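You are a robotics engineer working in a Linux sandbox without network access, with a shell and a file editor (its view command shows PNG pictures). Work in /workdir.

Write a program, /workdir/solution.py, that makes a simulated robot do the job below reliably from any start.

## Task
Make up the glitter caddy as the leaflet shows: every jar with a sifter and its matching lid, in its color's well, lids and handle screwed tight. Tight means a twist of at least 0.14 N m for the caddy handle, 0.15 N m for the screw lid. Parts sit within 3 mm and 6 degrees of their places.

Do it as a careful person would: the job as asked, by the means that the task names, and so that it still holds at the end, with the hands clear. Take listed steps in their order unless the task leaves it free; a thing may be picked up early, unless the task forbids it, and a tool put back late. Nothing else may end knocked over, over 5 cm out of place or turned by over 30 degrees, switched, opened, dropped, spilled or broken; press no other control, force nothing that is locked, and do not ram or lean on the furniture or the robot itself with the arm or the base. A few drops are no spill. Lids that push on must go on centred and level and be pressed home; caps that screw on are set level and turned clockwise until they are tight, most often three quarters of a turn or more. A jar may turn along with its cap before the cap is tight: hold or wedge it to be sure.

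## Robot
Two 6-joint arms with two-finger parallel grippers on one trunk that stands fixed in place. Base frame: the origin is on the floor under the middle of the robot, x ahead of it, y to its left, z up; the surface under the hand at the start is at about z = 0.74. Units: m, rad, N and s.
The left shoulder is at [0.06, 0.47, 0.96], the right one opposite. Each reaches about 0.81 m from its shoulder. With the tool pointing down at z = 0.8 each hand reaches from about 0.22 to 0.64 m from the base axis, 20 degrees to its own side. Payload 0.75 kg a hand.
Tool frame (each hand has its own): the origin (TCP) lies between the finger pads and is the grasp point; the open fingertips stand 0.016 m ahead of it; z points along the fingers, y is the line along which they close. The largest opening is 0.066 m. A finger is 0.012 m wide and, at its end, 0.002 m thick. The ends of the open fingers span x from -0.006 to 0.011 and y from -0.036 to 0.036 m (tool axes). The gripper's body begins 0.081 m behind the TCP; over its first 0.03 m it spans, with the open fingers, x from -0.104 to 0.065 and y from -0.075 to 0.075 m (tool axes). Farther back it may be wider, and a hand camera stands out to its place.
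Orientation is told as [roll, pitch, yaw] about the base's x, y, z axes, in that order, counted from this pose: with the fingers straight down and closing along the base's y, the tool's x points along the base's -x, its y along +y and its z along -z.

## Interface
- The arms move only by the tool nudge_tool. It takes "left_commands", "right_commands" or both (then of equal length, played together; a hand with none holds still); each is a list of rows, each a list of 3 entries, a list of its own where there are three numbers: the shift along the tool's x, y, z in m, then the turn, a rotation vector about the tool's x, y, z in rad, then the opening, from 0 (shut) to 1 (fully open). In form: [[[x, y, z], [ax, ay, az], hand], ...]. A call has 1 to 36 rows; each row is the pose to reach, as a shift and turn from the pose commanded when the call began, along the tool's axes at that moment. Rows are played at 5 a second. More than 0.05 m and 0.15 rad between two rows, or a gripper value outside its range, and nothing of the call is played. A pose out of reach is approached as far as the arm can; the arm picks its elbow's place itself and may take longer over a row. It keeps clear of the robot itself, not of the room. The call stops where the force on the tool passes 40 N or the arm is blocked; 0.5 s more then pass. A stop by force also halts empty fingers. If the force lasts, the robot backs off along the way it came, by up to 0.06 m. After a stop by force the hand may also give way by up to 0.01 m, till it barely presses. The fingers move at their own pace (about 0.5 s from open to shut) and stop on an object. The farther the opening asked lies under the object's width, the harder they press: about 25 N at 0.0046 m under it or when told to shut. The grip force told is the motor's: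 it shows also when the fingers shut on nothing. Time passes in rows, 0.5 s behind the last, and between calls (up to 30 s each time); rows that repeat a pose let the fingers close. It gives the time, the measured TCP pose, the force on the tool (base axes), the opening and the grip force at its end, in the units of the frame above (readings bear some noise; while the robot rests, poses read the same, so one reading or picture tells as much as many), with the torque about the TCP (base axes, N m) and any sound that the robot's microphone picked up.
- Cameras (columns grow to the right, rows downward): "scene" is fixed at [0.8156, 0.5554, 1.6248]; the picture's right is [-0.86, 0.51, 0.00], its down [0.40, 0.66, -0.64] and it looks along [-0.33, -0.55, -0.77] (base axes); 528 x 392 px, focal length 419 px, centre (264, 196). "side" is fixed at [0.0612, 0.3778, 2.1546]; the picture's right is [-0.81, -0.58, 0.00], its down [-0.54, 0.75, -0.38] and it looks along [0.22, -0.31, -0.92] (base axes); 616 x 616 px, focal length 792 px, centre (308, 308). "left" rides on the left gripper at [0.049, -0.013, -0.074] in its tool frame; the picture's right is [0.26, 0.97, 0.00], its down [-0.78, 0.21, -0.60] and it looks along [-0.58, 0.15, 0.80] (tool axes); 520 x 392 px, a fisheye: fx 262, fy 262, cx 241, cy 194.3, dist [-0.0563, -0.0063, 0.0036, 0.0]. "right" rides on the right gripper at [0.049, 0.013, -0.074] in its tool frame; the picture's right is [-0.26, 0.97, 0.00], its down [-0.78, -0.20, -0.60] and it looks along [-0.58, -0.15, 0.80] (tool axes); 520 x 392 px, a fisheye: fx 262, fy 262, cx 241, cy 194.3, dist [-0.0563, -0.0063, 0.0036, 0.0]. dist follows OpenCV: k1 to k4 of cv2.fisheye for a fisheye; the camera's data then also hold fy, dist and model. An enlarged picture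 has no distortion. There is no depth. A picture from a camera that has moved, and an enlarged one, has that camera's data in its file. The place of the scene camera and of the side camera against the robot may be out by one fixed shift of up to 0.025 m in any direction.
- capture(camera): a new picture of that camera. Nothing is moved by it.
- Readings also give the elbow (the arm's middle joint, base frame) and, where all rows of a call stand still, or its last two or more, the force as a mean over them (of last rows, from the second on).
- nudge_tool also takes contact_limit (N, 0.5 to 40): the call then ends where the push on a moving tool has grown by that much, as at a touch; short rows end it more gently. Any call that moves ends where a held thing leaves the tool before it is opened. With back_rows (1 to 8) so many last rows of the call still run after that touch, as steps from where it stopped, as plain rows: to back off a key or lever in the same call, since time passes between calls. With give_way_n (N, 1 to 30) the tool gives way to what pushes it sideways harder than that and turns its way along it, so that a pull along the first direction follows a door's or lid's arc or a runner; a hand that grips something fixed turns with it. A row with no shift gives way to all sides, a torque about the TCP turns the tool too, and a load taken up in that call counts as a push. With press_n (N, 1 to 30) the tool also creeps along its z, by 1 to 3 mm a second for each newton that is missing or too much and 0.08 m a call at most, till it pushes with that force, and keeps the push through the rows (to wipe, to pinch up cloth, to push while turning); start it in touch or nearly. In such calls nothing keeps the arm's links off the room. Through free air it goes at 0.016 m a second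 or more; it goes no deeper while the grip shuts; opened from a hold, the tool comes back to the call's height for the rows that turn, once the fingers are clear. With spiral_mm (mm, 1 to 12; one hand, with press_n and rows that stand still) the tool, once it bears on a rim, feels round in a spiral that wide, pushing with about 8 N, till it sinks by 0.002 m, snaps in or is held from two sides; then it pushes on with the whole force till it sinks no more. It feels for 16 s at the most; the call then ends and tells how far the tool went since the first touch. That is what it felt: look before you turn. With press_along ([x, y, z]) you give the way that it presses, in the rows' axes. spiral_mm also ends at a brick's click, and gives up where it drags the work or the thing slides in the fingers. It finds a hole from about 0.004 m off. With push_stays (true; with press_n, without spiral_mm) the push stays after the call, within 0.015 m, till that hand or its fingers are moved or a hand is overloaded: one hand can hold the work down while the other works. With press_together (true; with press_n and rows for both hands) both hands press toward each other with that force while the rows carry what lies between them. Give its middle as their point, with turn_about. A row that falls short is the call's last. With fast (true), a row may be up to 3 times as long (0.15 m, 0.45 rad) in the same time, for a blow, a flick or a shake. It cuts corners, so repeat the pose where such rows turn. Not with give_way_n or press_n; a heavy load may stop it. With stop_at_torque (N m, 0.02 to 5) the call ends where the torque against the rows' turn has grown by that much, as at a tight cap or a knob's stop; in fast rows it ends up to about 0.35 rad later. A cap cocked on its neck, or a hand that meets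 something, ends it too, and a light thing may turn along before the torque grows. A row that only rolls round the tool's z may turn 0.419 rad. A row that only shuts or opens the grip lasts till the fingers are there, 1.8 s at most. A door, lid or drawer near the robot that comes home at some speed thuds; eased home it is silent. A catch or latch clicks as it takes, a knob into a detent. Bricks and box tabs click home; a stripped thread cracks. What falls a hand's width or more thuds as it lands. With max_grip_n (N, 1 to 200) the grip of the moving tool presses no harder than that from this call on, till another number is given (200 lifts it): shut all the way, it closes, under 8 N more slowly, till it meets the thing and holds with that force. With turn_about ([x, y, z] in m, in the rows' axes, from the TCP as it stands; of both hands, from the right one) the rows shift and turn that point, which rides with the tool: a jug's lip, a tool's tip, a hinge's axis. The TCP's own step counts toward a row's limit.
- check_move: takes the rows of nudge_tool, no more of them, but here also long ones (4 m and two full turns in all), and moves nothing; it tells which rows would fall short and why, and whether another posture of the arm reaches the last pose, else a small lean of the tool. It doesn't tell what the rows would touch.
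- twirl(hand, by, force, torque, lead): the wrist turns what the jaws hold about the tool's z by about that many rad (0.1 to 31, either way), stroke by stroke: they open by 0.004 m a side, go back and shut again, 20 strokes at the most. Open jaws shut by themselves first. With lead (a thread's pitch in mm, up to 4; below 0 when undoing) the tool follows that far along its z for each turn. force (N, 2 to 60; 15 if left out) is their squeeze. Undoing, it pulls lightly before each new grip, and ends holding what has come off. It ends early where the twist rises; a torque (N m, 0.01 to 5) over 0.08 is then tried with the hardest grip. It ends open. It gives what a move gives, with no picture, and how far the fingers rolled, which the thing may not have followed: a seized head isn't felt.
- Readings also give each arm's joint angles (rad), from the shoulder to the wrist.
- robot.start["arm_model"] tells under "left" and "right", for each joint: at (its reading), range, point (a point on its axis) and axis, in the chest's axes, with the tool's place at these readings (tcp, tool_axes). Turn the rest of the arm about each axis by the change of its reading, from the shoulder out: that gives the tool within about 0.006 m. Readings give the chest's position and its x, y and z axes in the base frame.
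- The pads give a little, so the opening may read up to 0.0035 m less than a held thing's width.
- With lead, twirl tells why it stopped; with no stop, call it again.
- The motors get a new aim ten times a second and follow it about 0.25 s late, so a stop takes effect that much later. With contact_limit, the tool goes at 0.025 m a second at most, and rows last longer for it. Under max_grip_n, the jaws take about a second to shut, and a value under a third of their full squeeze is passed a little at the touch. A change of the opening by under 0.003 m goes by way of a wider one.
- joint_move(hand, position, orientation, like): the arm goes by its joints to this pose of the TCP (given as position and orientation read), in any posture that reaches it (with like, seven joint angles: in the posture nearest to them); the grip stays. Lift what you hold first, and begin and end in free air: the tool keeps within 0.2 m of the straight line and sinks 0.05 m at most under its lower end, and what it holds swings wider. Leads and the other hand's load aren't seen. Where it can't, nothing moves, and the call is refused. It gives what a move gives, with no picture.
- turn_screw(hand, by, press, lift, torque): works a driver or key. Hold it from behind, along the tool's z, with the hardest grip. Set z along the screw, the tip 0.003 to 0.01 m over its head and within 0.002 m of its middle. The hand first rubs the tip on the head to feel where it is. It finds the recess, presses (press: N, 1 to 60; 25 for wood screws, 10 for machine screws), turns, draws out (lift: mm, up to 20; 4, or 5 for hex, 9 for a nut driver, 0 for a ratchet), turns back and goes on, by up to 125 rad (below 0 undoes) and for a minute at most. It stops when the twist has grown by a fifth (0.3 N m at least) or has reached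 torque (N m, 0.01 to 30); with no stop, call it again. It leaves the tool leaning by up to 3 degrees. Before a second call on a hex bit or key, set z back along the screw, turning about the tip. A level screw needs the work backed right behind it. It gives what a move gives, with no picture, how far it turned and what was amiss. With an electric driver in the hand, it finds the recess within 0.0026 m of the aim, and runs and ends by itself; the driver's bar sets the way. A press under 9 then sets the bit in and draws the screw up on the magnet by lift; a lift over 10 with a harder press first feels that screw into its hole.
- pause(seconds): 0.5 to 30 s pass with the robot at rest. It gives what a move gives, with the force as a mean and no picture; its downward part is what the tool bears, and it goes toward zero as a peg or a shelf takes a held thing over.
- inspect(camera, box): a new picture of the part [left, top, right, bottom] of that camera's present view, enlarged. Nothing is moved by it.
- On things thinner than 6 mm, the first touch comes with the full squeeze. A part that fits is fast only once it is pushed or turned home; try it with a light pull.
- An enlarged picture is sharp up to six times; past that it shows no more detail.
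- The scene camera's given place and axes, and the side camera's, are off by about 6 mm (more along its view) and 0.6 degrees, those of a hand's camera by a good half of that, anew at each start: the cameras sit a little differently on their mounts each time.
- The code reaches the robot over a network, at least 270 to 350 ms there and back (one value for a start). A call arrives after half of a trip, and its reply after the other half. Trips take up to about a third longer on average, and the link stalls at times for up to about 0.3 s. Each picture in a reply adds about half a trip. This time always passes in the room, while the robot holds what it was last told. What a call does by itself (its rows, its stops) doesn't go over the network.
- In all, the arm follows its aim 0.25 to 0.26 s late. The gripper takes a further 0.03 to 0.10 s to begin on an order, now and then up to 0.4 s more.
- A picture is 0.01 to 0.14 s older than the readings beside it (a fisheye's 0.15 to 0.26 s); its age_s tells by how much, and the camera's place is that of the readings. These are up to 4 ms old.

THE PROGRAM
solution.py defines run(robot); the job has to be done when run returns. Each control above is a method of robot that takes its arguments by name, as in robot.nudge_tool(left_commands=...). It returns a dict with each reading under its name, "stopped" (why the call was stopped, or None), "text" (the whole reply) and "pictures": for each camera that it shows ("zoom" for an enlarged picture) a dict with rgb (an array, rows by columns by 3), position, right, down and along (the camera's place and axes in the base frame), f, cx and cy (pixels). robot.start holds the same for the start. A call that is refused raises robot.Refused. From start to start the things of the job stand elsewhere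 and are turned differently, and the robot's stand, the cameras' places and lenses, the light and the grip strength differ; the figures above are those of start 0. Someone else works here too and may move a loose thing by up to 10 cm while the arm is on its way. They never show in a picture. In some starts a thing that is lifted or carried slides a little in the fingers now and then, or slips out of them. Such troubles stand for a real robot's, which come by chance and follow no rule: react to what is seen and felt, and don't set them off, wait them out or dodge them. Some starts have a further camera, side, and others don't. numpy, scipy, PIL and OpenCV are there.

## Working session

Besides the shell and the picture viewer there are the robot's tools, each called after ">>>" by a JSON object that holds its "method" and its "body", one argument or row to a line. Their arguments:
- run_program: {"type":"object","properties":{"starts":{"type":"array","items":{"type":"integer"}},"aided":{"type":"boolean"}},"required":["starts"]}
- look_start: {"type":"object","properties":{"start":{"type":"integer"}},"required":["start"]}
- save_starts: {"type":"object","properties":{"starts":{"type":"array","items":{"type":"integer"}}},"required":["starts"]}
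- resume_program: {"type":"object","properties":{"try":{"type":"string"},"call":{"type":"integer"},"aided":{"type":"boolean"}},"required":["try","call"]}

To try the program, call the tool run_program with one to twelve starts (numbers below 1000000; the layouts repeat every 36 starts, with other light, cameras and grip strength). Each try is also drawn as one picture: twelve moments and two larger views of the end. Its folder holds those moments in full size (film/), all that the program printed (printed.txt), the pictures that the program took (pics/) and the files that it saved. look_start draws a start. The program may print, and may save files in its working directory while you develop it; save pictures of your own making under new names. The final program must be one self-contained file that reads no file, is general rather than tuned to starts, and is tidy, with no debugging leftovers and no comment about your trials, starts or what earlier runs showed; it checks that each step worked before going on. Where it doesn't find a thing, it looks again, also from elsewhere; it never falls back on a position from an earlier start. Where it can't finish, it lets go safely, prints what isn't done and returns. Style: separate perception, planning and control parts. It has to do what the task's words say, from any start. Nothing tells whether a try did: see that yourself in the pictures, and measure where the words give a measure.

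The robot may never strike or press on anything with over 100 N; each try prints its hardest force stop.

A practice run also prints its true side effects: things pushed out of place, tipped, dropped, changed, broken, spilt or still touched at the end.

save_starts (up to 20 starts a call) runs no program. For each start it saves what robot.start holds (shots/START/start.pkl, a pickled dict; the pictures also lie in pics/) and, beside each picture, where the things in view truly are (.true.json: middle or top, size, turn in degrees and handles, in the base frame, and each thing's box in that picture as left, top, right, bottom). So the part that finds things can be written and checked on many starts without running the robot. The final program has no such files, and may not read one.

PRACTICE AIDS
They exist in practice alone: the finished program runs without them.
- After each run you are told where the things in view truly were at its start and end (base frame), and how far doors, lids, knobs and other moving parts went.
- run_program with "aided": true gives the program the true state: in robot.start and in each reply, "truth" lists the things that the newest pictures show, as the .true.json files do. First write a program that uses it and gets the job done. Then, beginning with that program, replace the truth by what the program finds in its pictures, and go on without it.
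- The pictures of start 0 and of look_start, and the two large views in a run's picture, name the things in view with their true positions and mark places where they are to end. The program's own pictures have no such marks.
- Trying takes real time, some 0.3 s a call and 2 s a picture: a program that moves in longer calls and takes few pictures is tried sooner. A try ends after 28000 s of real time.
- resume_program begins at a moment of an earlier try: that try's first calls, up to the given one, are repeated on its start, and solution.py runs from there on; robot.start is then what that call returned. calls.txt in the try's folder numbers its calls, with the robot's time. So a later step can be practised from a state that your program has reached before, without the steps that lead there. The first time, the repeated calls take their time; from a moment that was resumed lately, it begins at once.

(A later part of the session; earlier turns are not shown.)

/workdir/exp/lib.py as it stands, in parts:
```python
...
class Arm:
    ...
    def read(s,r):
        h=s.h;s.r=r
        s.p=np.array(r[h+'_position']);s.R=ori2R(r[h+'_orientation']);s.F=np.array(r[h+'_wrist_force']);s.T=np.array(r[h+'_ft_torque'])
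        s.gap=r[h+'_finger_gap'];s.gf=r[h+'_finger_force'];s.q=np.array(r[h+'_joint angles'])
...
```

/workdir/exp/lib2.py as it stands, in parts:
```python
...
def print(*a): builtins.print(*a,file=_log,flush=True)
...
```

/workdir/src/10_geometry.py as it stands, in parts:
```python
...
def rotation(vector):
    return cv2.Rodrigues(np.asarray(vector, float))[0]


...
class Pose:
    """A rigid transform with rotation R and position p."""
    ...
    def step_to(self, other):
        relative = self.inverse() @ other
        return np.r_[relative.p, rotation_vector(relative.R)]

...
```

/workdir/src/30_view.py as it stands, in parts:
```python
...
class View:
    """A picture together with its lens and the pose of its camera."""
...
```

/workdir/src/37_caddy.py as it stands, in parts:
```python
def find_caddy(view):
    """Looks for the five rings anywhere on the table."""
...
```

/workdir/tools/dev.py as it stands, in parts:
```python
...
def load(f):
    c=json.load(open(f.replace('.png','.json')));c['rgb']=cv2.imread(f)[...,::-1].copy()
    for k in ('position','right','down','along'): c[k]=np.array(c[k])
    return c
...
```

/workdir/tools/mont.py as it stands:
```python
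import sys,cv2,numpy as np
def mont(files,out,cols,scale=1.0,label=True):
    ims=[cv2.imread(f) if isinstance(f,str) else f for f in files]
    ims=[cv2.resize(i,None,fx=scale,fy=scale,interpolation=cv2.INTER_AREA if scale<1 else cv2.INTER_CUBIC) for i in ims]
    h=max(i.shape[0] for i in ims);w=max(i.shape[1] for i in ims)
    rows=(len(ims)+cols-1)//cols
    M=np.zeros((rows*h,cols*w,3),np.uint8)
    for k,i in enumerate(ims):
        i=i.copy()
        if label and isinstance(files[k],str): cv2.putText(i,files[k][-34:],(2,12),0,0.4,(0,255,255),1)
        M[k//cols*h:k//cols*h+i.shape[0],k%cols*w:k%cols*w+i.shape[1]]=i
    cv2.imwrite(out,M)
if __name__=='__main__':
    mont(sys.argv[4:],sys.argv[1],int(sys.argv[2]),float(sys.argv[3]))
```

```bash
cd /workdir && cat src/50_chain.py src/60_plan.py src/70_arm.py
```

```text
# ======================================================================
# Planning: the arm's kinematics
# ======================================================================

class Chain:
    """Waist, shoulder, elbow and a roll-pitch-roll wrist, sized from the robot's own model."""

    TOOL_IN_WRIST = np.array([[0.0, 0.0, 1.0], [0.0, 1.0, 0.0], [-1.0, 0.0, 0.0]])

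    def __init__(self, model, chest):
        moving = [0, 1, 3, 4, 5, 6]
        at, points = np.array(model["at"])[moving], np.array(model["point"])[moving]
        upper = points[2] - points[1]
        self.shoulder = points[1] + chest
        self.upper = norm(upper)
        self.fore = norm(points[4] - points[2])
        self.hand = norm(model["tcp"] - points[4])
        self.handedness = model["axis"][0][2]
        self.crank = math.atan2(upper[2], upper @ heading(self.handedness * at[0])) + at[1]
        self.limits = np.array(model["range"])[moving] + [0.1, -0.1]
        self.limits[3] = (-1.9, 1.9)
        self.limits[4, 0] = 0.25

    def links(self, joints):
        """The tool's pose, and each joint's axis and a point on it."""
        R, axes = np.eye(3), []
        for index, angle in zip((2, 1, 1, 0, 1, 0), joints - [0, 0, math.pi / 2, 0, 0, 0]):
            axes.append(R[:, index])
            R = R @ rotation(np.eye(3)[index] * angle)
        rise = self.crank - joints[1]
        elbow = self.shoulder + self.upper * (math.cos(rise) * heading(joints[0]) + math.sin(rise) * UP)
        wrist = elbow + self.fore * axes[3]
        tool = Pose(R @ self.TOOL_IN_WRIST, wrist + self.hand * axes[5])
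        return tool, np.array(axes), np.array([self.shoulder, self.shoulder, elbow, wrist, wrist, wrist])

    def forward(self, joints):
        return self.links(joints)[0]

    def stretch(self, pose):
        """The wrist's distance from the shoulder, as a share of the arm's length."""
        return norm(pose.p - self.hand * pose.z - self.shoulder) / (self.upper + self.fore)

    def inverse(self, pose):
        """The joint angles for a pose, whether or not they are allowed."""
        x, y, z = pose.p - self.hand * pose.z - self.shoulder
        span = min(math.hypot(x, y, z), self.upper + self.fore - 1e-6)
        at_shoulder = math.acos(min(1.0, (self.upper**2 + span**2 - self.fore**2) / (2 * self.upper * span)))
        at_elbow = math.acos(min(1.0, (self.upper**2 + self.fore**2 - span**2) / (2 * self.upper * self.fore)))
        waist, rise = math.atan2(y, x), math.atan2(z, math.hypot(x, y)) + at_shoulder
        droop = math.pi - at_elbow - rise
        M = (rotation(UP * waist) @ rotation([0, droop, 0])).T @ pose.R @ self.TOOL_IN_WRIST.T
        return np.array([waist, self.crank - rise, droop - self.crank + rise + math.pi / 2,
                         math.atan2(M[1, 0], -M[2, 0]), math.acos(min(1.0, M[0, 0])), math.atan2(M[0, 1], M[0, 2])])

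    def reaches(self, pose):
        if not 0.25 < self.stretch(pose) < 0.975:
            return False
        joints = self.inverse(pose)
        return bool(np.all((joints > self.limits[:, 0]) & (joints < self.limits[:, 1])))

    def nearest(self, pose):
        """The pose, drawn in toward the shoulder where it is out of reach."""
        wrist = pose.p - self.hand * pose.z - self.shoulder
        limit = math.sqrt(max((0.975 * (self.upper + self.fore)) ** 2 - wrist[2] ** 2, 0.01))
        return pose.shifted(unit(level(wrist)) * min(0.0, limit - norm(wrist[:2])))

    def line(self, start, end):
        """Joint angles along the straight line between two poses."""
        step = start.step_to(end)
        count = 1 + int(max(norm(step[:3]) / 0.012, norm(step[3:]) / 0.1))
        return [self.inverse(start.toward(end, (i + 1) / count)) for i in range(count)]


def joint_steps(start, end, step):
    return list(np.linspace(start, end, 2 + int(np.max(np.abs(end - start) / step)))[1:])


# ======================================================================
# Planning: grasps, places and paths
# ======================================================================

SCREWING_SIDE, HELPING_SIDE = "right", "left"
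STATION_REACH = 0.505  # from the screwing arm's shoulder to the caddy's stud
FULL_GAP = 0.066
PAD = np.array([0.0015, 0.0, 0.009])  # the middle of the pads' ends in the tool's frame
LIFT = 0.06
SLANTS = np.radians([0, 10, -10, 20, -20, 30, -30, 38, -38, 46, -46, 55, -55, 65, -65, 80, -80, 95, -95, 135, -135])
SEATING_SLANT = {JAR: np.radians([-21, 39]), SIFTER: np.radians([-11, 31]), LID: (-0.01, 0.01), HANDLE: (-0.01, 0.01)}


@cache
def gripper_points(gap):
    """Points on the gripper's skin, with a margin round its body."""
    z = np.array([16, 10, 3, -5, -14, -24, -38, -50, -65])
    half_width = np.interp(-z, [-16, 50, 65], [7, 28, 24])
    thickness = np.interp(-z, [-16, 38], [2.5, 23])
    fingers = [np.c_[1.5 + edge * half_width, side * (gap * 500 + depth * thickness), z]
               for edge in (-1, 0, 1) for side in (-1, 1) for depth in (0, 1)]
    rail = itertools.product((-25, 0, 25), range(-80, 81, 16), (-74, -105))
    camera = itertools.product((40, 70), (-25, 0, 25), (-64, -90))
    housing = itertools.product((-115, -95, -75, -55, -35), (-36, -12, 12, 36), (-99, -150))
    wrist = itertools.product((-35, 35), (-35, 0, 35), (-150, -200))
    return np.concatenate(fingers + [list(box) for box in (rail, camera, housing, wrist)]) / 1000


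def holding(shape, slant):
    """A part's pose in the tool's frame when the fingers lean against its axis by the slant."""
    R = rotation([0, slant, 0]) @ np.diag([1.0, -1.0, -1.0])
    return Pose(R, PAD - R[:, 2] * shape.grip)


def open_gap(shape, room):
    return min(FULL_GAP, 2 * (shape.radius + room))


class Obstacles:
    """Height maps of all that stands on the table, grown by a margin."""

    def __init__(self, world, without=None, across=0.003, above=0.0015):
        self.sure, self.unsure = (cv2.dilate(layer, Grid.disc(across)) + above for layer in (world.heights(without), world.clutter))

    def cost(self, points):
        """About 1 for a solid collision; less for a graze, or where clutter only may be."""
        index, z = Grid.index(points), points[..., 2]
        sure = np.clip((self.sure[index] - z) / 0.004, 0, 1)
        unsure = np.clip((self.unsure[index] - z) / 0.008, 0, 1) * np.interp(z, [0.77, 0.84], [0.8, 0.2])
        return float(sure.max() + unsure.max() + sure.mean() + unsure.mean())


@dataclass
class Stance:
    cost: float
    tool: Pose


def best_stance(chain, pose, hold, gap, obstacles, roll=0.0):
    """The best way round a part's axis for the hand to hold it at this pose, if there is one."""
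    stances, points = [], gripper_points(gap)
    for turn in np.arange(24) * math.pi / 12:
        tool = pose @ Pose(rotation(UP * turn)) @ hold.inverse()
        if tool.z[2] < -0.25 and chain.reaches(tool) and chain.reaches(tool.raised(LIFT)):
            joints = chain.inverse(tool)
            if abs(joints[5]) < 2.7:
                cloud = tool @ points
                strain = 8 * max(0.0, chain.stretch(tool) - 0.93) + 0.1 * abs(joints[3]) + 0.04 * abs(joints[5] - roll)
                stances.append(Stance(10 * obstacles.cost(np.r_[cloud, cloud - 0.03 * tool.z]) + strain + (1 + tool.z[2]), tool))
    return min(stances, key=lambda stance: stance.cost, default=None)


@dataclass
class Transfer:
    """One arm takes a part at the grasp and brings it to the goal."""
    cost: float
    side: str
    grasp: Pose
    slant: float
    goal: Pose
    seats: bool


class Planner:
    TOLERABLE = 5.0

    def __init__(self, world, chains):
        self.world, self.chains = world, chains

    def grasp(self, part, side, slant, obstacles=None, roll=0.0):
        return best_stance(self.chains[side], part.pose, holding(part.shape, slant), open_gap(part.shape, 0.009),
                           obstacles or Obstacles(self.world, part), roll)

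    def release(self, part, side, hold, goal, obstacles=None):
        return best_stance(self.chains[side], goal, hold, open_gap(part.shape, 0.003), obstacles or Obstacles(self.world, part))

    def transfer(self, part, keep_out=None):
        """The next move of a part: to its seat if one grasp does it, else to a better spot on the mat.

        With keep_out (points), it only moves away from those."""
        obstacles = Obstacles(self.world, part)
        grasps = {(side, slant): self.grasp(part, side, slant, obstacles) for side in self.chains for slant in SLANTS}
        grasps = {key: stance for key, stance in grasps.items() if stance}

        def options(goal, keys, extra, seats=False):
            for side, slant in keys:
                release = self.release(part, side, holding(part.shape, slant), goal, obstacles)
                if release:
                    cost = grasps[side, slant].cost + release.cost + 0.5 * abs(slant) + extra
                    yield Transfer(cost, side, grasps[side, slant].tool, slant, goal, seats)

        def stages():
            if keep_out is None:
                low, high = SEATING_SLANT[part.shape]
                yield options(self.world.seat(part), [key for key in grasps if low < key[1] < high], 0.0, True)
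            spots = self._free_spots(part, keep_out)
            for cost, spot in spots:
                yield options(self.world.rest(part, UP, spot), grasps, 1.5 + cost)
            for cost, spot in spots if part.pose.z[2] < 0.8 else ():
                for side, chain in self.chains.items():
                    lying = self.world.rest(part, unit(np.cross(UP, spot - chain.shoulder)), spot)
                    yield options(lying, [key for key in grasps if key[0] == side], 4.0 + cost)

        found = []
        for count, stage in enumerate(stages()):
            found += stage
            if count % 5 == 0 and any(option.cost < self.TOLERABLE - 2 * option.seats for option in found):
                break
        return min(found, key=lambda option: option.cost, default=None)

    def put_down(self, part, side, hold):
        """A free spot, upright or else lying, for a part that is in the hand."""
        obstacles = Obstacles(self.world, part)
        for axis in (UP, *circle(4)):
            for _, spot in self._free_spots(part):
                goal = self.world.rest(part, axis, spot)
                release = self.release(part, side, hold, goal, obstacles)
                if release and release.cost < self.TOLERABLE:
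                    return goal
        return None

    def _free_spots(self, part, keep_out=None):
        """Roomy spots on the mat with their costs, those first that the screwing arm reaches best."""
        taken = (self.world.heights(part) > MAT_TOP + 0.002) | (self.world.clutter > 0)
        room = ndimage.distance_transform_edt(~taken) * Grid.CELL
        for point in [self.world.caddy.p] if keep_out is None else keep_out:
            room = np.minimum(room, Grid.distances(point) - CADDY_RADIUS)
        reach = Grid.distances(self.chains[SCREWING_SIDE].shoulder)
        costs = 20 * np.maximum(0.06 - room, 0) + 6 * np.maximum(reach - 0.53, 0) + Grid.distances(part.pose.p)
        costs[(room < 0.034) | (self.world.mat.margin < 0.028)] = np.inf
        spots = []
        while len(spots) < 30 and np.isfinite(costs.min()):
            cell = np.unravel_index(costs.argmin(), costs.shape)
            spots.append((costs[cell], Grid.POINTS[cell]))
            costs[Grid.distances(Grid.POINTS[cell]) < 0.05] = np.inf
        return spots

    def caddy_track(self):
        """Points from the caddy to where one hand reaches every well from straight above."""
        world, helper = self.world, self.chains[HELPING_SIDE]
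        allowed = (Grid.distances(self.chains[SCREWING_SIDE].shoulder) < STATION_REACH) & (world.mat.margin > 0.08)
        clear = ndimage.distance_transform_edt(world.clutter == 0) * Grid.CELL

        def cost(track):
            return (norm(level(track[-1] - helper.shoulder)) + 0.02 * len(self.in_the_way(track))
                    + max(0.0, CADDY_RADIUS - Grid.at(world.mat.margin, track[-1]))
                    + 3 * max(0.0, CADDY_RADIUS + 0.01 - Grid.at(clear, track[-1])))

        stations = Grid.POINTS[::2, ::2][allowed[::2, ::2]] + UP * world.caddy.p[2]
        return min((np.linspace(world.caddy.p, station, 8) for station in stations), key=cost)

    def in_the_way(self, track):
        def gap(part):
            ends = part.pose @ np.outer([-0.5, 0, 0.5], UP * part.shape.length)
            return np.linalg.norm(level(track[:, None] - ends), axis=2).min() - CADDY_RADIUS - part.shape.radius
        return [part for part in self.world.loose if gap(part) < 0.006]


def route(chain, joints, goal, points, obstacles):
    """Joint angles from here to a pose, over what is in the way and no higher than that takes."""
    start, options = chain.forward(joints), []
    lowest = min(start.p[2], goal.p[2])
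    for rise in np.arange(0, 0.3, 0.015):
        first, last = (chain.nearest(pose.raised(max(0.0, lowest + rise - pose.p[2]))) for pose in (start, goal))
        cruise = joint_steps(chain.inverse(first), chain.inverse(last), np.array([0.02, 0.03, 0.04, 0.08, 0.06, 0.15]))
        cost = obstacles.cost(np.array([chain.forward(step) @ points for step in cruise]))
        options.append((cost + 0.5 * rise, first, cruise, last))
        if cost == 0:
            break
    _, first, cruise, last = min(options, key=lambda option: option[0])
    return [chain.line(start, first), cruise, chain.line(last, goal)]


def viewpoint(chain, mount, point, distance, slant=0.2, swing=0.0):
    """A tool pose from which the hand's camera looks down at a point, no steeper than the slant."""
    aim = unit(mount.z + 0.5 * UP)
    for extra in np.arange(0, 1.2, 0.05):
        R = tool_axes(bearing(point - chain.shoulder) + swing, slant + extra - angle_between(aim, UP))
        tool = Pose(R, point - R @ (mount.p + distance * aim))
        if chain.reaches(tool):
            return tool
    return chain.nearest(Pose(tool_axes(bearing(point - chain.shoulder), 0.3), point + UP * (distance - 0.08)))


def calibration_postures(eye, point, count):
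    """Postures whose views of a point tell most about an arm's errors."""
    chain, mount, options = eye.chain, eye.mount, []
    for pitch, lean, roll, distance in itertools.product((0, 0.35, 0.7, 1.0), (-0.35, 0, 0.35),
                                                         (-1.6, -0.8, 0, 0.8, 1.6), (0.2, 0.28, 0.36)):
        R = tool_axes(bearing(point - chain.shoulder), pitch) @ rotation([lean, 0, 0]) @ rotation([0, 0, roll])
        tool = Pose(R, point - R @ (mount.p + distance * unit(mount.z + 0.6 * UP)))
        steep = unit((tool @ mount).p - point)[2] > 0.6
        if steep and chain.reaches(tool) and 0.86 < tool.p[2] < 1.1 and tool.p[0] < point[0] + 0.02:
            joints = chain.inverse(tool)
            gains = np.c_[eye.sensitivity(joints, point) * HandEye.SPREAD, np.diag([0.05, 0.05, 0.05, 0, 0, 0.1])]
            gains /= SIGHTING_NOISE[:, None]
            options.append((joints, gains.T @ gains))
    known, postures = np.eye(18), []
    while options and len(postures) < count:
        joints, gain = options.pop(int(np.argmax([np.linalg.slogdet(known + option[1])[1] for option in options])))
        known = known + gain
        postures.append(joints)
    return sorted(postures, key=lambda joints: joints[5])


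# ======================================================================
# Control: one arm
# ======================================================================

class Arm:
    """Moves one hand through true poses, allowing for its joints' offsets, sag and friction."""

    FULL_GAP = 0.066
    ROWS_PER_CALL = 36

    def __init__(self, robot, side):
        self.robot, self.side = robot, side
        self.chain = Chain(robot.start["arm_model"][side], np.round(robot.start["chest position"], 3))
        self.eye = HandEye(self.chain)
        self.opening = 1.0
        self.command = None  # the motors' aim, unknown after a stop or a move by feel
        self._read(robot.start)
        self.eye.view(robot.start["pictures"][side], self.motors)

    def _read(self, reply):
        turn = Rotation.from_euler("xyz", reply[f"{self.side}_orientation"]).as_matrix()
        self.motors = self.chain.inverse(Pose(turn @ TOOL_DOWN, reply[f"{self.side}_position"]))
        self.gap = reply[f"{self.side}_finger_gap"]
        self.force = np.array(reply[f"{self.side}_wrist_force"])
        self.torque = np.array(reply[f"{self.side}_ft_torque"])
        self.text = reply["text"]

    @property
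    def joints(self):
        return self.motors + self.eye.offsets

    @property
    def pose(self):
        return self.chain.forward(self.joints)

    def _nudge(self, steps, **options):
        rows = [[step[:3].tolist(), step[3:].tolist(), self.opening] for step in steps]
        reply = self.robot.nudge_tool(**{f"{self.side}_commands": rows}, **options)
        self._read(reply)
        if reply["stopped"] or "out of reach" in reply["text"]:
            self.command = None
        return not reply["stopped"]

    def _lag_limits(self, motors):
        """How far each joint trails its command while its angle rises, and while it falls."""
        load = norm((self.chain.links(motors)[2][3] - self.chain.shoulder)[:2]) / 0.52
        return (np.radians([-0.1, 1.3 * load - 0.85, 0.0, -0.12, -0.15, -0.15]),
                np.radians([0.1, 1.9 * load**2, 0.4, 0.12, 0.25, 0.1]))

    def _commands(self, path):
        """Motor commands that take up each joint's slack along a path of true joint angles."""
        motors, lag = self.motors, self.motors - self.command
        for joints in path:
            change = joints - self.eye.offsets - motors
            motors = motors + change
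            slack = np.where(change > 0, *self._lag_limits(motors)) - lag
            rate = np.where(slack * change < 0, 5.0, 0.1) * np.abs(change)
            lag = lag + np.clip(slack, -rate, rate)
            yield motors - lag

    def jump(self, pose):
        """A move by the joints, after which the motors' aim is known again."""
        command = self.chain.inverse(pose) - self.eye.offsets
        aim, sign = self.chain.forward(command), self.chain.handedness
        reply = self.robot.joint_move(
            hand=self.side, position=aim.p.tolist(),
            orientation=Rotation.from_matrix(aim.R @ TOOL_DOWN).as_euler("xyz").tolist(),
            like=np.insert(command * [sign, 1, 1, sign, 1, sign], 2, 0.0).tolist())
        self._read(reply)
        self.command = None if reply["stopped"] else command

    def follow(self, path, stride=0.04, **options):
        """Goes through true joint angles and eases into the last; False if it was stopped."""
        stops = [self.command]
        for command in self._commands(path):
            stops += joint_steps(stops[-1], command, 0.04)
        poses = [self.chain.forward(stop) for stop in stops]
        steps = np.array([a.step_to(b) for a, b in zip(poses, poses[1:])])
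        lengths = np.maximum(np.linalg.norm(steps[:, :3], axis=1) / stride, np.linalg.norm(steps[:, 3:], axis=1) / 0.12)
        marks = np.r_[0, np.cumsum(lengths + 1e-6)]
        to_go = np.r_[np.arange(0.9, marks[-1], 1.0)[::-1], [d for d in (0.35, 0.1) if d < marks[-1]], 0]
        rows = list(np.column_stack([np.interp(marks[-1] - to_go, marks, joint) for joint in np.transpose(stops)]))
        while rows:
            aim = self.chain.forward(self.command)
            steps = [aim.step_to(self.chain.forward(row)) for row in rows[:self.ROWS_PER_CALL]]
            steps = list(itertools.takewhile(lambda step: norm(step[3:]) < 2.0, steps))
            self.command, rows = rows[len(steps) - 1], rows[len(steps):]
            self._nudge(steps, **options)
            if self.command is None:
                return False
        return True

    def line(self, *poses):
        """Joint angles along straight lines from here through the poses."""
        path = []
        for a, b in zip((self.pose, *poses), poses):
            step = a.step_to(b)
            count = 1 + int(max(norm(step[:3]) / 0.015, norm(step[3:]) / 0.1))
            path += [self.chain.inverse(a.toward(b, (i + 1) / count)) for i in range(count)]
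        return path

    def settle(self, pose, across=0.001, along=0.002, tries=4):
        """Corrects small misses till the hand rests at the pose."""
        for attempt in range(tries + 1):
            miss = self.pose.p - pose.p
            if norm(miss[:2]) < across and abs(miss[2]) < along:
                return True
            if attempt == tries or not self.follow([self.chain.inverse(pose)], stride=0.01):
                return False

    def grip(self, gap, force=None):
        self.opening = min(1.0, gap / self.FULL_GAP)
        self._nudge([np.zeros(6)] * 2, **({"max_grip_n": force} if force else {}))

    def capture(self):
        return self.eye.view(self.robot.capture(camera=self.side)["pictures"][self.side], self.motors)

    def zoom(self, point, radius):
        """An enlarged picture of what lies within the radius of a point."""
        lens = View(self.robot.start["pictures"][self.side], self.pose @ self.eye.mount)
        half = min(radius * lens.scale(point), lens.height / 2)
        middle = np.clip(lens.project(point), half, np.array([lens.width, lens.height]) - half)
        reply = self.robot.inspect(camera=self.side, box=[int(v) for v in np.r_[middle - half, middle + half]])
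        return self.eye.view(reply["pictures"]["zoom"], self.motors)
```

```bash
cd /workdir && cat tools/dev.py tools/data.py && cat exp/lib2.py && ls exp tools runs
```

```text
import sys,glob,json,pickle,os
sys.path.insert(0,'/workdir/tools')
for _f in sorted(glob.glob('/workdir/src/*.py')): exec(compile(open(_f).read(),_f,'exec'))
from mont import mont
np.set_printoptions(precision=2,suppress=True,linewidth=200)
def load(f):
    c=json.load(open(f.replace('.png','.json')));c['rgb']=cv2.imread(f)[...,::-1].copy()
    for k in ('position','right','down','along'): c[k]=np.array(c[k])
    return c
def dots(im,uv,col=(0,0,255),s=1,r=1):
    for u,v in uv:
        if np.isfinite(u+v) and abs(u)<5000 and abs(v)<5000: cv2.circle(im,(int(((u+.5)*s-.5)*8),int(((v+.5)*s-.5)*8)),r*6,col,-1,cv2.LINE_AA,3)
    return im
def bgr(v,s=1): return cv2.resize(v.rgb[...,::-1].astype(np.uint8),None,fx=s,fy=s,interpolation=cv2.INTER_CUBIC)
exec(open('/workdir/tools/dev.py').read())
def dataset(s,run='021'):
    d='/workdir/runs/%s_start%d'%(run,s);D=pickle.load(open(d+'/data.pkl','rb'))
    fs=sorted(glob.glob(d+'/pics/*.png'));fs=[f for f in fs if '/000_' not in f]
    fs=fs[len(fs)-len(D):]
    for e,f in zip(D,fs):
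        c=load(f);assert norm(c['position']-e['told'])<1e-3,(f,c['position'],e['told'])
        e['pic']=c;e['view']=View(c,Pose(e['R'],e['p']));e['file']=f
    return D
import time
from functools import partial
def balance(D):
    for a in (0,1):
        idx=[i for i,d in enumerate(D) if d['tag']=='survey'];k=idx[4];part=D[:k] if a==0 else D[k:];o=[]
        for d in part:
            if d['tag']=='survey':
                A,B=d['view'].chroma;v=d['view'];m=(np.abs(A+.08)<.08)&(np.abs(B+.06)<.12)&(v.rgb.min(2)>80)&(v.rgb.max(2)<190)
                if m.sum()>9000:o.append((np.median(A[m]),np.median(B[m])))
        c=np.median(o,0)-MAT_CHROMA
        for d in part: d['view'].cast=np.float32(c)
def ident(truth):
    out=[];nj=nl=0
    for t in truth:
        n=t['name']
        if 'jar' in n: out.append((JAR,COLOURS[nj],t));nj+=1
        elif 'lid' in n: out.append((LID,COLOURS[nl],t));nl+=1
        elif n=='sifter': out.append((SIFTER,'white',t))
        elif 'handle' in n: out.append((HANDLE,'brown',t))
    return out
def crop(v,shape,paint,pose,size=300,txt='',r=None,edges=None):
    r=r or (.065 if shape is HANDLE else .04);c=v.project(pose.p);h=r*v.scale(pose.p);s=size/2/h
    M=np.array([[s,0,size/2-s*c[0]],[0,s,size/2-s*c[1]]]);im=cv2.warpAffine(v.rgb[...,::-1].copy(),M,(size,size),flags=cv2.INTER_CUBIC)
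    im=(255*(im/255)**.7).astype(np.uint8)
    for e in (edges or partial(shape_edges,shape,paint))(pose.inverse()@v.pose.p):
        for u in v.project(pose@e.points)@M[:,:2].T+M[:,2]:
            if np.abs(u).max()<3000: cv2.circle(im,tuple((u*8).astype(int)),6,(0,0,255) if e.paint else (0,255,255),-1,cv2.LINE_AA,3)
    cv2.putText(im,txt,(2,12),0,.42,(255,255,255));return im
import builtins,pickle,time
np.set_printoptions(precision=2,suppress=True,linewidth=200)
_log=open('log.txt','w')
def print(*a): builtins.print(*a,file=_log,flush=True)
class Spy:
    def __init__(s,robot): s.rb=robot;s.start=robot.start;s.Refused=robot.Refused;s.truth=robot.start.get('truth');s.n=0
    def __getattr__(s,name):
        def f(**k):
            r=getattr(s.rb,name)(**k);s.n+=1
            if r.get('truth'): s.truth=r['truth']
            h=k.get('hand') or ('left' if 'left_commands' in k else 'right' if 'right_commands' in k else None)
            o={a:b for a,b in k.items() if a not in('left_commands','right_commands','position','orientation','like','hand')}
            if h and h+'_position' in r:
                ex=[l for l in r['text'].split('\n') if not l.startswith(('left_','right_','chest','time_s','left joints','right joints','stopped'))]
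                print(' #%d'%s.n,name[:5],h[0],len(k.get(h+'_commands',[])),o or '','t%.0f'%r['time_s'],np.round(np.array(r[h+'_position'])*1000,1),'F',np.round(r[h+'_wrist_force']),'T',np.array(r[h+'_ft_torque']),'gap %.1f/%.0f'%(r[h+'_finger_gap']*1000,r[h+'_finger_force']),(r['stopped'] or '')[:70],ex or '')
            return r
        return f
def ts(t): return '%s %s yaw %s tilt %s'%(t['name'][-6:],t['centre'],t['yaw'],t['tilt'])
def views_for(arm,C,count):
    ch=arm.chain;az=bearing(C-ch.shoulder);cands=[]
    for pitch,roll,spin,dist in itertools.product((0,.35,.7,1.0),(-.35,0,.35),(-1.6,-.8,0,.8,1.6),(.2,.28,.36)):
        R=tool_axes(az,pitch)@rotation([roll,0,0])@rotation([0,0,spin]);m=arm.eye.mount
        T=Pose(R,C-R@(m.p+dist*unit(m.z+.6*UP)))
        if ch.reaches(T) and .86<T.p[2]<1.1 and T.p[0]<C[0]+.02 and unit((T@m).p-C)[2]>.6:
            q=ch.inverse(T);J=np.c_[arm.eye.sensitivity(q,C)*HandEye.SPREAD,np.diag([.05,.05,.05,0,0,.1])]/np.r_[[.0004]*3,[.003]*3][:,None]
            cands.append((q,J.T@J))
    H=np.eye(18);out=[]
    for k in range(count):
        q,h=cands.pop(int(np.argmax([np.linalg.slogdet(H+c[1])[1] for c in cands])));H=H+h;out.append(q)
    print(len(cands),np.sqrt(np.diag(np.linalg.inv(H)))[:12]*HandEye.SPREAD*np.r_[[57.3]*6,[1000]*3,[57.3]*3])
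    return sorted(out,key=lambda q:q[5])
def jpath(a,b): return list(np.linspace(a,b,2+int(np.abs(a-b).max()/.1))[1:])
def travel(arm,T,z=.92,above=.0):
    if arm.command is None: arm.jump(arm.pose.raised(.01))
    A=arm.pose;A=A.raised(max(0,z-A.p[2]));B=T.raised(max(0,z-T.p[2]));ch=arm.chain
    def pull(P):
        s=ch.stretch(P)
        if s>.975: w=P.p-ch.hand*P.z-ch.shoulder;h=math.sqrt((.975*.606)**2-w[2]**2);P=P.shifted(unit(w*[1,1,0])*(h-norm(w[:2])))
        return P
    A=pull(A);B=pull(B)
    return arm.follow(arm.line(A)+jpath(ch.inverse(A),ch.inverse(B))+[ch.inverse(B.toward(T,k/6)) for k in range(1,7)])
def park(arm):
    s=arm.chain.shoulder;travel(arm,Pose(tool_axes(0),[.36,s[1],1.0]),1.0)
def setup(robot,file=None):
    rb=Spy(robot);L,R=Arm(rb,'left'),Arm(rb,'right')
    if file is not None:
        L.eye.errors,R.eye.errors=np.array(file);return rb,L,R
    b=rb.truth[0];R0=rotation([0,0,np.radians(b['yaw']+90)]);C=Pose(R0,np.array(b['centre'])+[0,0,.005]-.0059*R0[:,0]);S=[];o=ring_outline()
    park(R)
    for a in (L,R):
        if a.command is None: a.jump(a.pose)
        for q in views_for(a,C.p,6):
            a.follow(jpath(a.joints,q));v=a.zoom(C.p,.12)
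            F=fit_outline(v,lambda e:o,find_caddy(v,.77),[.012,.008,.005,.003,.002,.0015,.0015]);print('sup',F.support,F.visible)
            if F.support>.7: S.append((v,v.pose.inverse()@F.pose))
        park(a)
    t=time.time();P=calibrate([L.eye,R.eye],S);print('cal',time.time()-t,C.step_to(P)*[1e3,1e3,1e3,57,57,57])
    for v,s in S: print(P.step_to(v.eye.camera(v,v.eye.errors)@s)*[1e3,1e3,1e3,57,57,57])
    for a in (L,R): print(a.eye.errors*np.r_[[57.3]*6,[1000]*3,[57.3]*3])
    print('CAL=',[np.round(a.eye.errors,5).tolist() for a in (L,R)])
    return rb,L,R
def caddy(rb):
    b=rb.truth[0];R0=rotation([0,0,np.radians(b['yaw']+90)]);return Pose(R0,np.array(b['centre'])+[0,0,.005]-.0059*R0[:,0])
CAL18=[[0.00784, 0.00092, -0.00278, -0.05385, -0.01833, -0.02445, 0.0001, -0.00045, 0.00376, 0.00335, 0.00068, -0.00043], [0.00306, 0.00576, -0.00564, -0.04774, 0.04602, -0.06931, -0.00159, -0.00048, -0.00238, 0.00395, 0.003, 7e-05]]
G=Pose(rotation([0,0,np.radians(-.85)]),[-.001,0,0])
def tp(rb,i): return G@np.array(rb.truth[i]['centre'])
def down(a,P,yaw=0,pitch=0): return Pose(tool_axes(bearing(P-a.chain.shoulder)+yaw,pitch),P)
def pick(rb,a,i,dz,yaw=0,force=25,gap=.066):
    T=down(a,tp(rb,i)+UP*dz,yaw);a.opening=gap/.066
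    travel(a,T.raised(.05));a.follow(a.line(T.raised(.004)),stride=.012);a.settle(T,.0015);print('at',(a.pose.p-T.p)*1000)
    a.grip(0,force);print('rel',(tp(rb,i)-a.pose.p)*1000,ts(rb.truth[i]))
    a.follow(a.line(T.raised(.07)),stride=.02);print('rel',(tp(rb,i)-a.pose.p)*1000,ts(rb.truth[i]))
def bring(rb,a,i,P,yaw=0,gap=.003):
    """held thing's centre to P+gap"""
    rel=a.pose.inverse()@tp(rb,i);T=down(a,P,yaw);T=T.shifted(-T.R@rel)
    travel(a,T.raised(.03));rel=a.pose.inverse()@tp(rb,i);T=down(a,P,yaw);T=T.shifted(-T.R@rel)
    a.zoom(a.pose.p+.02*a.pose.z,.07)
    a.follow(a.line(T.raised(gap+.002)),stride=.008);a.settle(T.raised(gap));print('miss',(tp(rb,i)-P)*1000,ts(rb.truth[i]))
    return T
def press(a,n=8,**k):
    a._nudge([np.zeros(6)]*n,**k);a.command=None
def leave(a,gap=.058):
    a.grip(gap);a._nudge([np.array([0,0,-.02*k,0,0,0]) for k in (1,2,3,4)]);a.command=None
exp:
e1.py
e2.py
e3.py
e4.py
e5.py
e6.py
e7.py
e8.py
lib.py
lib2.py
s18.py
src_old

runs:
003_start2
005_start10
005_start2
005_start9
006_start4
007_start4
008_start0
008_start10
008_start4
009_start18
009_start34
010_start10
010_start18
011_start18
012_start18
013_start18
014_start18
015_start18
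016_start18
017_start18
018_start18
019_start18
020_start18
021_start0
021_start13
021_start18
021_start23
021_start4
021_start7

tools:
a1.py
a3.py
colstat.py
data.py
dev.py
f1.py
f2.py
g1.py
g2.py
h1.py
kin.py
lay.py
map.py
mont.py
ortho.py
p1.py
p2.py
pnp0.py
s1.py
s2.py
show.py
t_caddy.py
t_caddy2.py
```

```bash
cd /workdir && tail -n 90 solution.py && cat tools/s2.py
```

```text
    for pitch,roll,spin,dist in itertools.product((0,.35,.7,1.0),(-.35,0,.35),(-1.6,-.8,0,.8,1.6),(.2,.28,.36)):
        R=tool_axes(az,pitch)@rotation([roll,0,0])@rotation([0,0,spin]);m=arm.eye.mount
        T=Pose(R,C-R@(m.p+dist*unit(m.z+.6*UP)))
        if ch.reaches(T) and .86<T.p[2]<1.1 and T.p[0]<C[0]+.02 and unit((T@m).p-C)[2]>.6:
            q=ch.inverse(T);J=np.c_[arm.eye.sensitivity(q,C)*HandEye.SPREAD,np.diag([.05,.05,.05,0,0,.1])]/np.r_[[.0004]*3,[.003]*3][:,None]
            cands.append((q,J.T@J))
    H=np.eye(18);out=[]
    for k in range(count):
        q,h=cands.pop(int(np.argmax([np.linalg.slogdet(H+c[1])[1] for c in cands])));H=H+h;out.append(q)
    print(len(cands),np.sqrt(np.diag(np.linalg.inv(H)))[:12]*HandEye.SPREAD*np.r_[[57.3]*6,[1000]*3,[57.3]*3])
    return sorted(out,key=lambda q:q[5])
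def jpath(a,b): return list(np.linspace(a,b,2+int(np.abs(a-b).max()/.1))[1:])
def travel(arm,T,z=.92,above=.0):
    if arm.command is None: arm.jump(arm.pose.raised(.01))
    A=arm.pose;A=A.raised(max(0,z-A.p[2]));B=T.raised(max(0,z-T.p[2]));ch=arm.chain
    def pull(P):
        s=ch.stretch(P)
        if s>.975: w=P.p-ch.hand*P.z-ch.shoulder;h=math.sqrt((.975*.606)**2-w[2]**2);P=P.shifted(unit(w*[1,1,0])*(h-norm(w[:2])))
        return P
    A=pull(A);B=pull(B)
    return arm.follow(arm.line(A)+jpath(ch.inverse(A),ch.inverse(B))+[ch.inverse(B.toward(T,k/6)) for k in range(1,7)])
def park(arm):
    s=arm.chain.shoulder;travel(arm,Pose(tool_axes(0),[.36,s[1],1.0]),1.0)
def setup(robot,file=None):
    rb=Spy(robot);L,R=Arm(rb,'left'),Arm(rb,'right')
    if file is not None:
        L.eye.errors,R.eye.errors=np.array(file);return rb,L,R
    b=rb.truth[0];R0=rotation([0,0,np.radians(b['yaw']+90)]);C=Pose(R0,np.array(b['centre'])+[0,0,.005]-.0059*R0[:,0]);S=[];o=ring_outline()
    park(R)
    for a in (L,R):
        if a.command is None: a.jump(a.pose)
        for q in views_for(a,C.p,6):
            a.follow(jpath(a.joints,q));v=a.zoom(C.p,.12)
            F=fit_outline(v,lambda e:o,find_caddy(v,.77),[.012,.008,.005,.003,.002,.0015,.0015]);print('sup',F.support,F.visible)
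            if F.support>.7: S.append((v,v.pose.inverse()@F.pose))
        park(a)
    t=time.time();P=calibrate([L.eye,R.eye],S);print('cal',time.time()-t,C.step_to(P)*[1e3,1e3,1e3,57,57,57])
    for v,s in S: print(P.step_to(v.eye.camera(v,v.eye.errors)@s)*[1e3,1e3,1e3,57,57,57])
    for a in (L,R): print(a.eye.errors*np.r_[[57.3]*6,[1000]*3,[57.3]*3])
    print('CAL=',[np.round(a.eye.errors,5).tolist() for a in (L,R)])
    return rb,L,R
def caddy(rb):
    b=rb.truth[0];R0=rotation([0,0,np.radians(b['yaw']+90)]);return Pose(R0,np.array(b['centre'])+[0,0,.005]-.0059*R0[:,0])
CAL18=[[0.00784, 0.00092, -0.00278, -0.05385, -0.01833, -0.02445, 0.0001, -0.00045, 0.00376, 0.00335, 0.00068, -0.00043], [0.00306, 0.00576, -0.00564, -0.04774, 0.04602, -0.06931, -0.00159, -0.00048, -0.00238, 0.00395, 0.003, 7e-05]]
G=Pose(rotation([0,0,np.radians(-.85)]),[-.001,0,0])
def tp(rb,i): return G@np.array(rb.truth[i]['centre'])
def down(a,P,yaw=0,pitch=0): return Pose(tool_axes(bearing(P-a.chain.shoulder)+yaw,pitch),P)
def pick(rb,a,i,dz,yaw=0,force=25,gap=.066):
    T=down(a,tp(rb,i)+UP*dz,yaw);a.opening=gap/.066
    travel(a,T.raised(.05));a.follow(a.line(T.raised(.004)),stride=.012);a.settle(T,.0015);print('at',(a.pose.p-T.p)*1000)
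    a.grip(0,force);print('rel',(tp(rb,i)-a.pose.p)*1000,ts(rb.truth[i]))
    a.follow(a.line(T.raised(.07)),stride=.02);print('rel',(tp(rb,i)-a.pose.p)*1000,ts(rb.truth[i]))
def bring(rb,a,i,P,yaw=0,gap=.003):
    """held thing's centre to P+gap"""
    rel=a.pose.inverse()@tp(rb,i);T=down(a,P,yaw);T=T.shifted(-T.R@rel)
    travel(a,T.raised(.03));rel=a.pose.inverse()@tp(rb,i);T=down(a,P,yaw);T=T.shifted(-T.R@rel)
    a.zoom(a.pose.p+.02*a.pose.z,.07)
    a.follow(a.line(T.raised(gap+.002)),stride=.008);a.settle(T.raised(gap));print('miss',(tp(rb,i)-P)*1000,ts(rb.truth[i]))
    return T
def press(a,n=8,**k):
    a._nudge([np.zeros(6)]*n,**k);a.command=None
def leave(a,gap=.058):
    a.grip(gap);a._nudge([np.array([0,0,-.02*k,0,0,0]) for k in (1,2,3,4)]);a.command=None
def look_pose(a,P,dist,slant=0.15):
    m=a.eye.mount;az=bearing(P-a.chain.shoulder)
    for p in np.arange(slant,1.2,.05):
        R=tool_axes(az,p-.27);T=Pose(R,P-R@(m.p+dist*unit(m.z+1.3*UP)))
        if a.chain.reaches(T): return T
def run(robot):
    rb,L,R=setup(robot);D=[]
    def keep(v,tag,P): D.append(dict(tag=tag,P=P,R=v.pose.R,p=v.pose.p,told=v.told_pose.p,f=v.f,truth=rb.truth))
    for a,ys in ((L,(.40,.15)),(R,(-.48,-.27,-.06))):
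        pts=[(.36,y) for y in ys]+[(.62,y) for y in ys[::-1]]
        for x,y in pts:
            P=np.array([x,y,.76]);T=look_pose(a,P,.42);a.follow(jpath(a.joints,a.chain.inverse(T)));keep(a.zoom(P,.18),'survey',P)
            if x>.5: keep(a.capture(),'wide',P)
        for i,t in sorted(enumerate(rb.truth),key=lambda e:-abs(e[1]['centre'][1])):
            P=np.array(t['centre'])
            if i and (P[1]>0)==(a is L):
                for p in np.arange(0,1.2,.05):
                    T=down(a,P+UP*t['size'][2]/2*np.cos(np.radians(t['tilt'])),np.random.uniform(-1,1)*(p==0),p);T=T.shifted(-.08*T.z)
                    if a.chain.reaches(T): break
                travel(a,T);keep(a.zoom(P,.09 if 'handle' in t['name'] else .06),t['name'],P)
        park(a)
    pickle.dump(D,open('data.pkl','wb'))
    if abs(rb.truth[0]['centre'][0]-.506)<.0005:
        T=Pose(tool_axes(-1.2,1.2),[.28,.12,.95]);L.jump(T)
        for yaw,g in ((-1.2+np.pi,.066),(-1.2+np.pi/2,.066),(-1.2,.02)):
            R.opening=g/.066;travel(R,Pose(tool_axes(yaw),[.385,-.15,.87]));v=L.zoom(R.pose.p+UP*.09,.15);keep(v,'grip',(R.pose.R,R.pose.p))
        pickle.dump(D,open('data.pkl','wb'))
exec(open('/workdir/tools/data.py').read())
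DEBUG=0
ims=[]
for s,paint,p in ((4,'green',(.42,.363)),(13,'green',(.39,.414)),(4,'gold',(.543,.309)),(13,'gold',(.306,.288))):
    D=dataset(s);balance(D);S=[e['view'] for e in D if e['tag']=='survey'];mat=Mat(S);p=np.r_[p,.77]
    H=[e['view'] for e in D if 'jar' in e['tag'] and norm(e['P']-p)<.04]
    F=fit_loose(Part(JAR,paint),S+H,mat,p)
    for v in H+[v for v in S if v.shows(v.project(p))]:
        G=fit_edges([v],Part(JAR,paint).edges,F.pose,freedom(.0002,0),[.003]);ims.append(crop(v,JAR,paint,F.pose,360,'%.2f %.2f'%(F.support,G.support)))
mont(ims,'view/a.png',5)
```

View /workdir/start0/pics/000_scene.png

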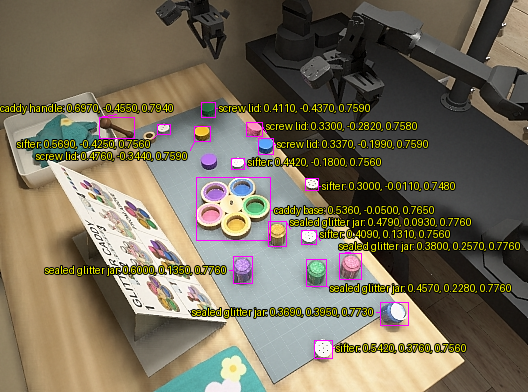

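```bash
cd /workdir && ls shots | tr '\n' ' ' && cat > tools/t1.py <<'EOF'
exec(open('/workdir/tools/data.py').read())
def caddy_truth(b):
    R0=rotation([0,0,np.radians(b['yaw']+90)]);return Pose(R0,np.array(b['centre'])+[0,0,.005]-.0059*R0[:,0])
for d in sorted(glob.glob('shots/*'),key=lambda s:int(s.split('/')[1])):
    S=pickle.load(open(d+'/start.pkl','rb'))
    tr=json.load(open(glob.glob(d+'/pics/*scene*.true.json')[0]))
    tr=tr if isinstance(tr,list) else tr['things']
    C=caddy_truth([t for t in tr if 'base' in t['name']][0])
    t=time.time();F=find_caddy(View(S['pictures']['scene']))
    print(d,'%.2f %.2f'%(F.support,F.visible),C.step_to(F.pose)*[1e3,1e3,1e3,57,57,57],'%.2fs'%(time.time()-t))
EOF
python tools/t1.py
```

```text
0 1 10 1001 1002 1003 11 113 12 123456 13 14 15 150 16 17 18 19 2 20 20006 20007 21 22 23 24 25 26 27 28 29 3 30 31 32 33 34 35 36 37 38 39 4 40 5 500001 5004 5005 6 7 700002 76 8 9 900003 999999 shots/0 0.44 1.00 [  6.97 -25.19  -5.58   0.5   -1.49   0.  ] 0.14s
shots/1 0.55 1.00 [-18.55 -14.44 -10.56  -0.46  -0.57  -0.34] 0.13s
shots/2 0.64 1.00 [ 10.72  14.9  -12.49  -0.09   0.09  -0.54] 0.13s
shots/3 0.45 1.00 [ 6.72 26.24 -5.02  1.05  0.5   1.12] 0.13s
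shots/4 0.44 1.00 [20.51 24.63 -1.6   0.34 -1.14 -0.86] 0.12s
shots/5 0.53 1.00 [-11.05 -25.99  -8.31   0.24  -0.11   0.06] 0.13s
shots/6 0.37 1.00 [23.18 -8.56 -5.64 -1.77  0.56 -0.48] 0.13s
shots/7 0.41 1.00 [ -4.59 -16.72  -3.8    0.57  -0.85   0.  ] 0.13s
shots/8 0.43 1.00 [-3.56 18.89 -5.45  0.89 -0.8   0.47] 0.13s
shots/9 0.52 1.00 [  8.55 -10.47  -8.38   1.78  -0.42   0.6 ] 0.13s
shots/10 0.56 1.00 [ 13.21   2.68 -11.39   1.07  -0.12  -0.3 ] 0.13s
shots/11 0.53 1.00 [ 13.5  -16.45 -11.49   0.63  -0.66   0.07] 0.12s
shots/12 0.49 1.00 [  6.02   8.41 -14.22   1.34  -0.72   0.5 ] 0.13s
shots/13 0.33 1.00 [-11.03   4.19   0.69   0.61   2.02  -0.  ] 0.13s
shots/14 0.64 1.00 [  2.18 -20.35 -14.98   0.58   0.18  -0.87] 0.12s
shots/15 0.60 1.00 [-9.36 -4.39 -4.64 -0.37 -0.69  0.29] 0.12s
shots/16 0.65 1.00 [  6.98  23.83 -21.69  -0.64  -1.35  -0.6 ] 0.12s
shots/17 0.55 1.00 [-4.76 15.53 -7.96  0.46  0.49  0.04] 0.12s
shots/18 0.51 1.00 [ 0.95 -5.01 -9.61  0.84  0.12  0.17] 0.12s
shots/19 0.53 1.00 [  0.58 -15.1  -18.13  -0.57   1.1    0.14] 0.12s
shots/20 0.57 1.00 [-23.95  -6.33  -8.13   0.15  -0.39  -0.1 ] 0.12s
shots/21 0.57 1.00 [-2.87 13.75 -7.12  0.2  -0.63  0.  ] 0.13s
shots/22 0.14 0.98 [-19.58 -22.19   3.73  -0.37  -0.5   -0.63] 0.13s
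shots/23 0.67 1.00 [  7.51  22.68 -11.74   0.92  -0.9   -0.06] 0.13s
shots/24 0.69 1.00 [  6.96  17.67 -18.51   0.78  -0.08   0.02] 0.12s
shots/25 0.45 1.00 [-14.44  22.47  -3.11   1.05   0.24   0.41] 0.13s
shots/26 0.64 1.00 [  1.25   6.98 -13.09  -0.41  -1.37  -0.03] 0.13s
shots/27 0.63 1.00 [-15.76 -11.12  -6.08   0.88  -0.47   0.96] 0.12s
shots/28 0.54 1.00 [ -5.58  11.29 -12.75   1.45  -0.33   0.52] 0.12s
shots/29 0.63 1.00 [-13.     2.26   0.18   1.08  -0.26   0.27] 0.12s
shots/30 0.33 0.84 [12.75 -6.02 -0.09 -0.26 -0.25  0.6 ] 0.12s
shots/31 0.24 1.00 [ -3.5  -29.79  -1.41   2.7    0.38   1.19] 0.13s
shots/32 0.60 1.00 [  0.42 -16.9   -9.06   0.66  -0.65   0.3 ] 0.12s
shots/33 0.51 1.00 [10.68  2.9  -8.96  1.41  0.27 -0.07] 0.13s
shots/34 0.61 1.00 [  1.03  -5.46 -17.38  -0.03  -1.98  -0.27] 0.13s
shots/35 0.50 1.00 [-21.9    6.55 -14.67   1.55  -0.19   0.22] 0.12s
shots/36 0.40 1.00 [-18.37  13.69  -7.46   0.99  -0.75  -1.48] 0.12s
shots/37 0.53 1.00 [ -7.05  -2.14 -10.98  -0.04  -0.85   0.35] 0.13s
shots/38 0.49 1.00 [20.3  -0.86 -1.65 -1.01  1.3  -1.25] 0.13s
shots/39 0.25 0.89 [-17.74  26.66   1.78   1.43   2.39   0.25] 0.13s
shots/40 0.64 1.00 [-10.71 -13.32 -10.25   0.09  -0.95   0.04] 0.12s
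shots/76 0.47 1.00 [ 7.   -7.25 -4.48  0.07  2.   -0.82] 0.13s
shots/113 0.42 1.00 [ 11.55   5.04 -11.08  -0.49  -1.66   0.07] 0.13s
shots/150 0.47 1.00 [ 7.2   9.93 -9.87  0.68  0.67  0.98] 0.13s
shots/1001 0.46 1.00 [-13.21  21.06  -3.28   0.7    1.54   0.49] 0.12s
shots/1002 0.57 1.00 [-9.9   5.97 -1.06  0.88 -0.11 -0.59] 0.13s
shots/1003 0.60 1.00 [19.77 -0.35 -5.72  0.43 -0.23 -0.2 ] 0.13s
shots/5004 0.43 1.00 [  2.35 -19.68  -1.06  -0.1   -0.67   0.86] 0.12s
shots/5005 0.20 1.00 [-169.73 -215.49   -3.56   -7.24   -1.79   -3.31] 0.13s
shots/20006 0.32 1.00 [1.53 8.42 0.2  0.65 0.36 0.08] 0.13s
shots/20007 0.53 1.00 [-11.74  -3.83  -9.28  -0.46  -0.18  -0.18] 0.13s
shots/123456 0.59 1.00 [-13.65  -0.93  -1.06  -0.12  -0.16  -0.17] 0.12s
shots/500001 0.55 1.00 [10.89 -9.85 -9.66  0.1  -0.22  0.78] 0.12s
shots/700002 0.39 1.00 [-24.69  -9.22  -4.61   1.2   -0.45  -0.14] 0.13s
shots/900003 0.41 1.00 [ -5.21 -25.03  -2.17  -0.53   0.7    0.06] 0.13s
shots/999999 0.55 1.00 [19.55 10.48 -4.29  0.97  0.25  0.16] 0.12s
```

```bash
cd /workdir && python tools/mont.py view/a.png 2 1.3 shots/5005/pics/*scene.png shots/22/pics/*scene.png shots/39/pics/*scene.png shots/31/pics/*scene.png
```

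```text
(no output)
```

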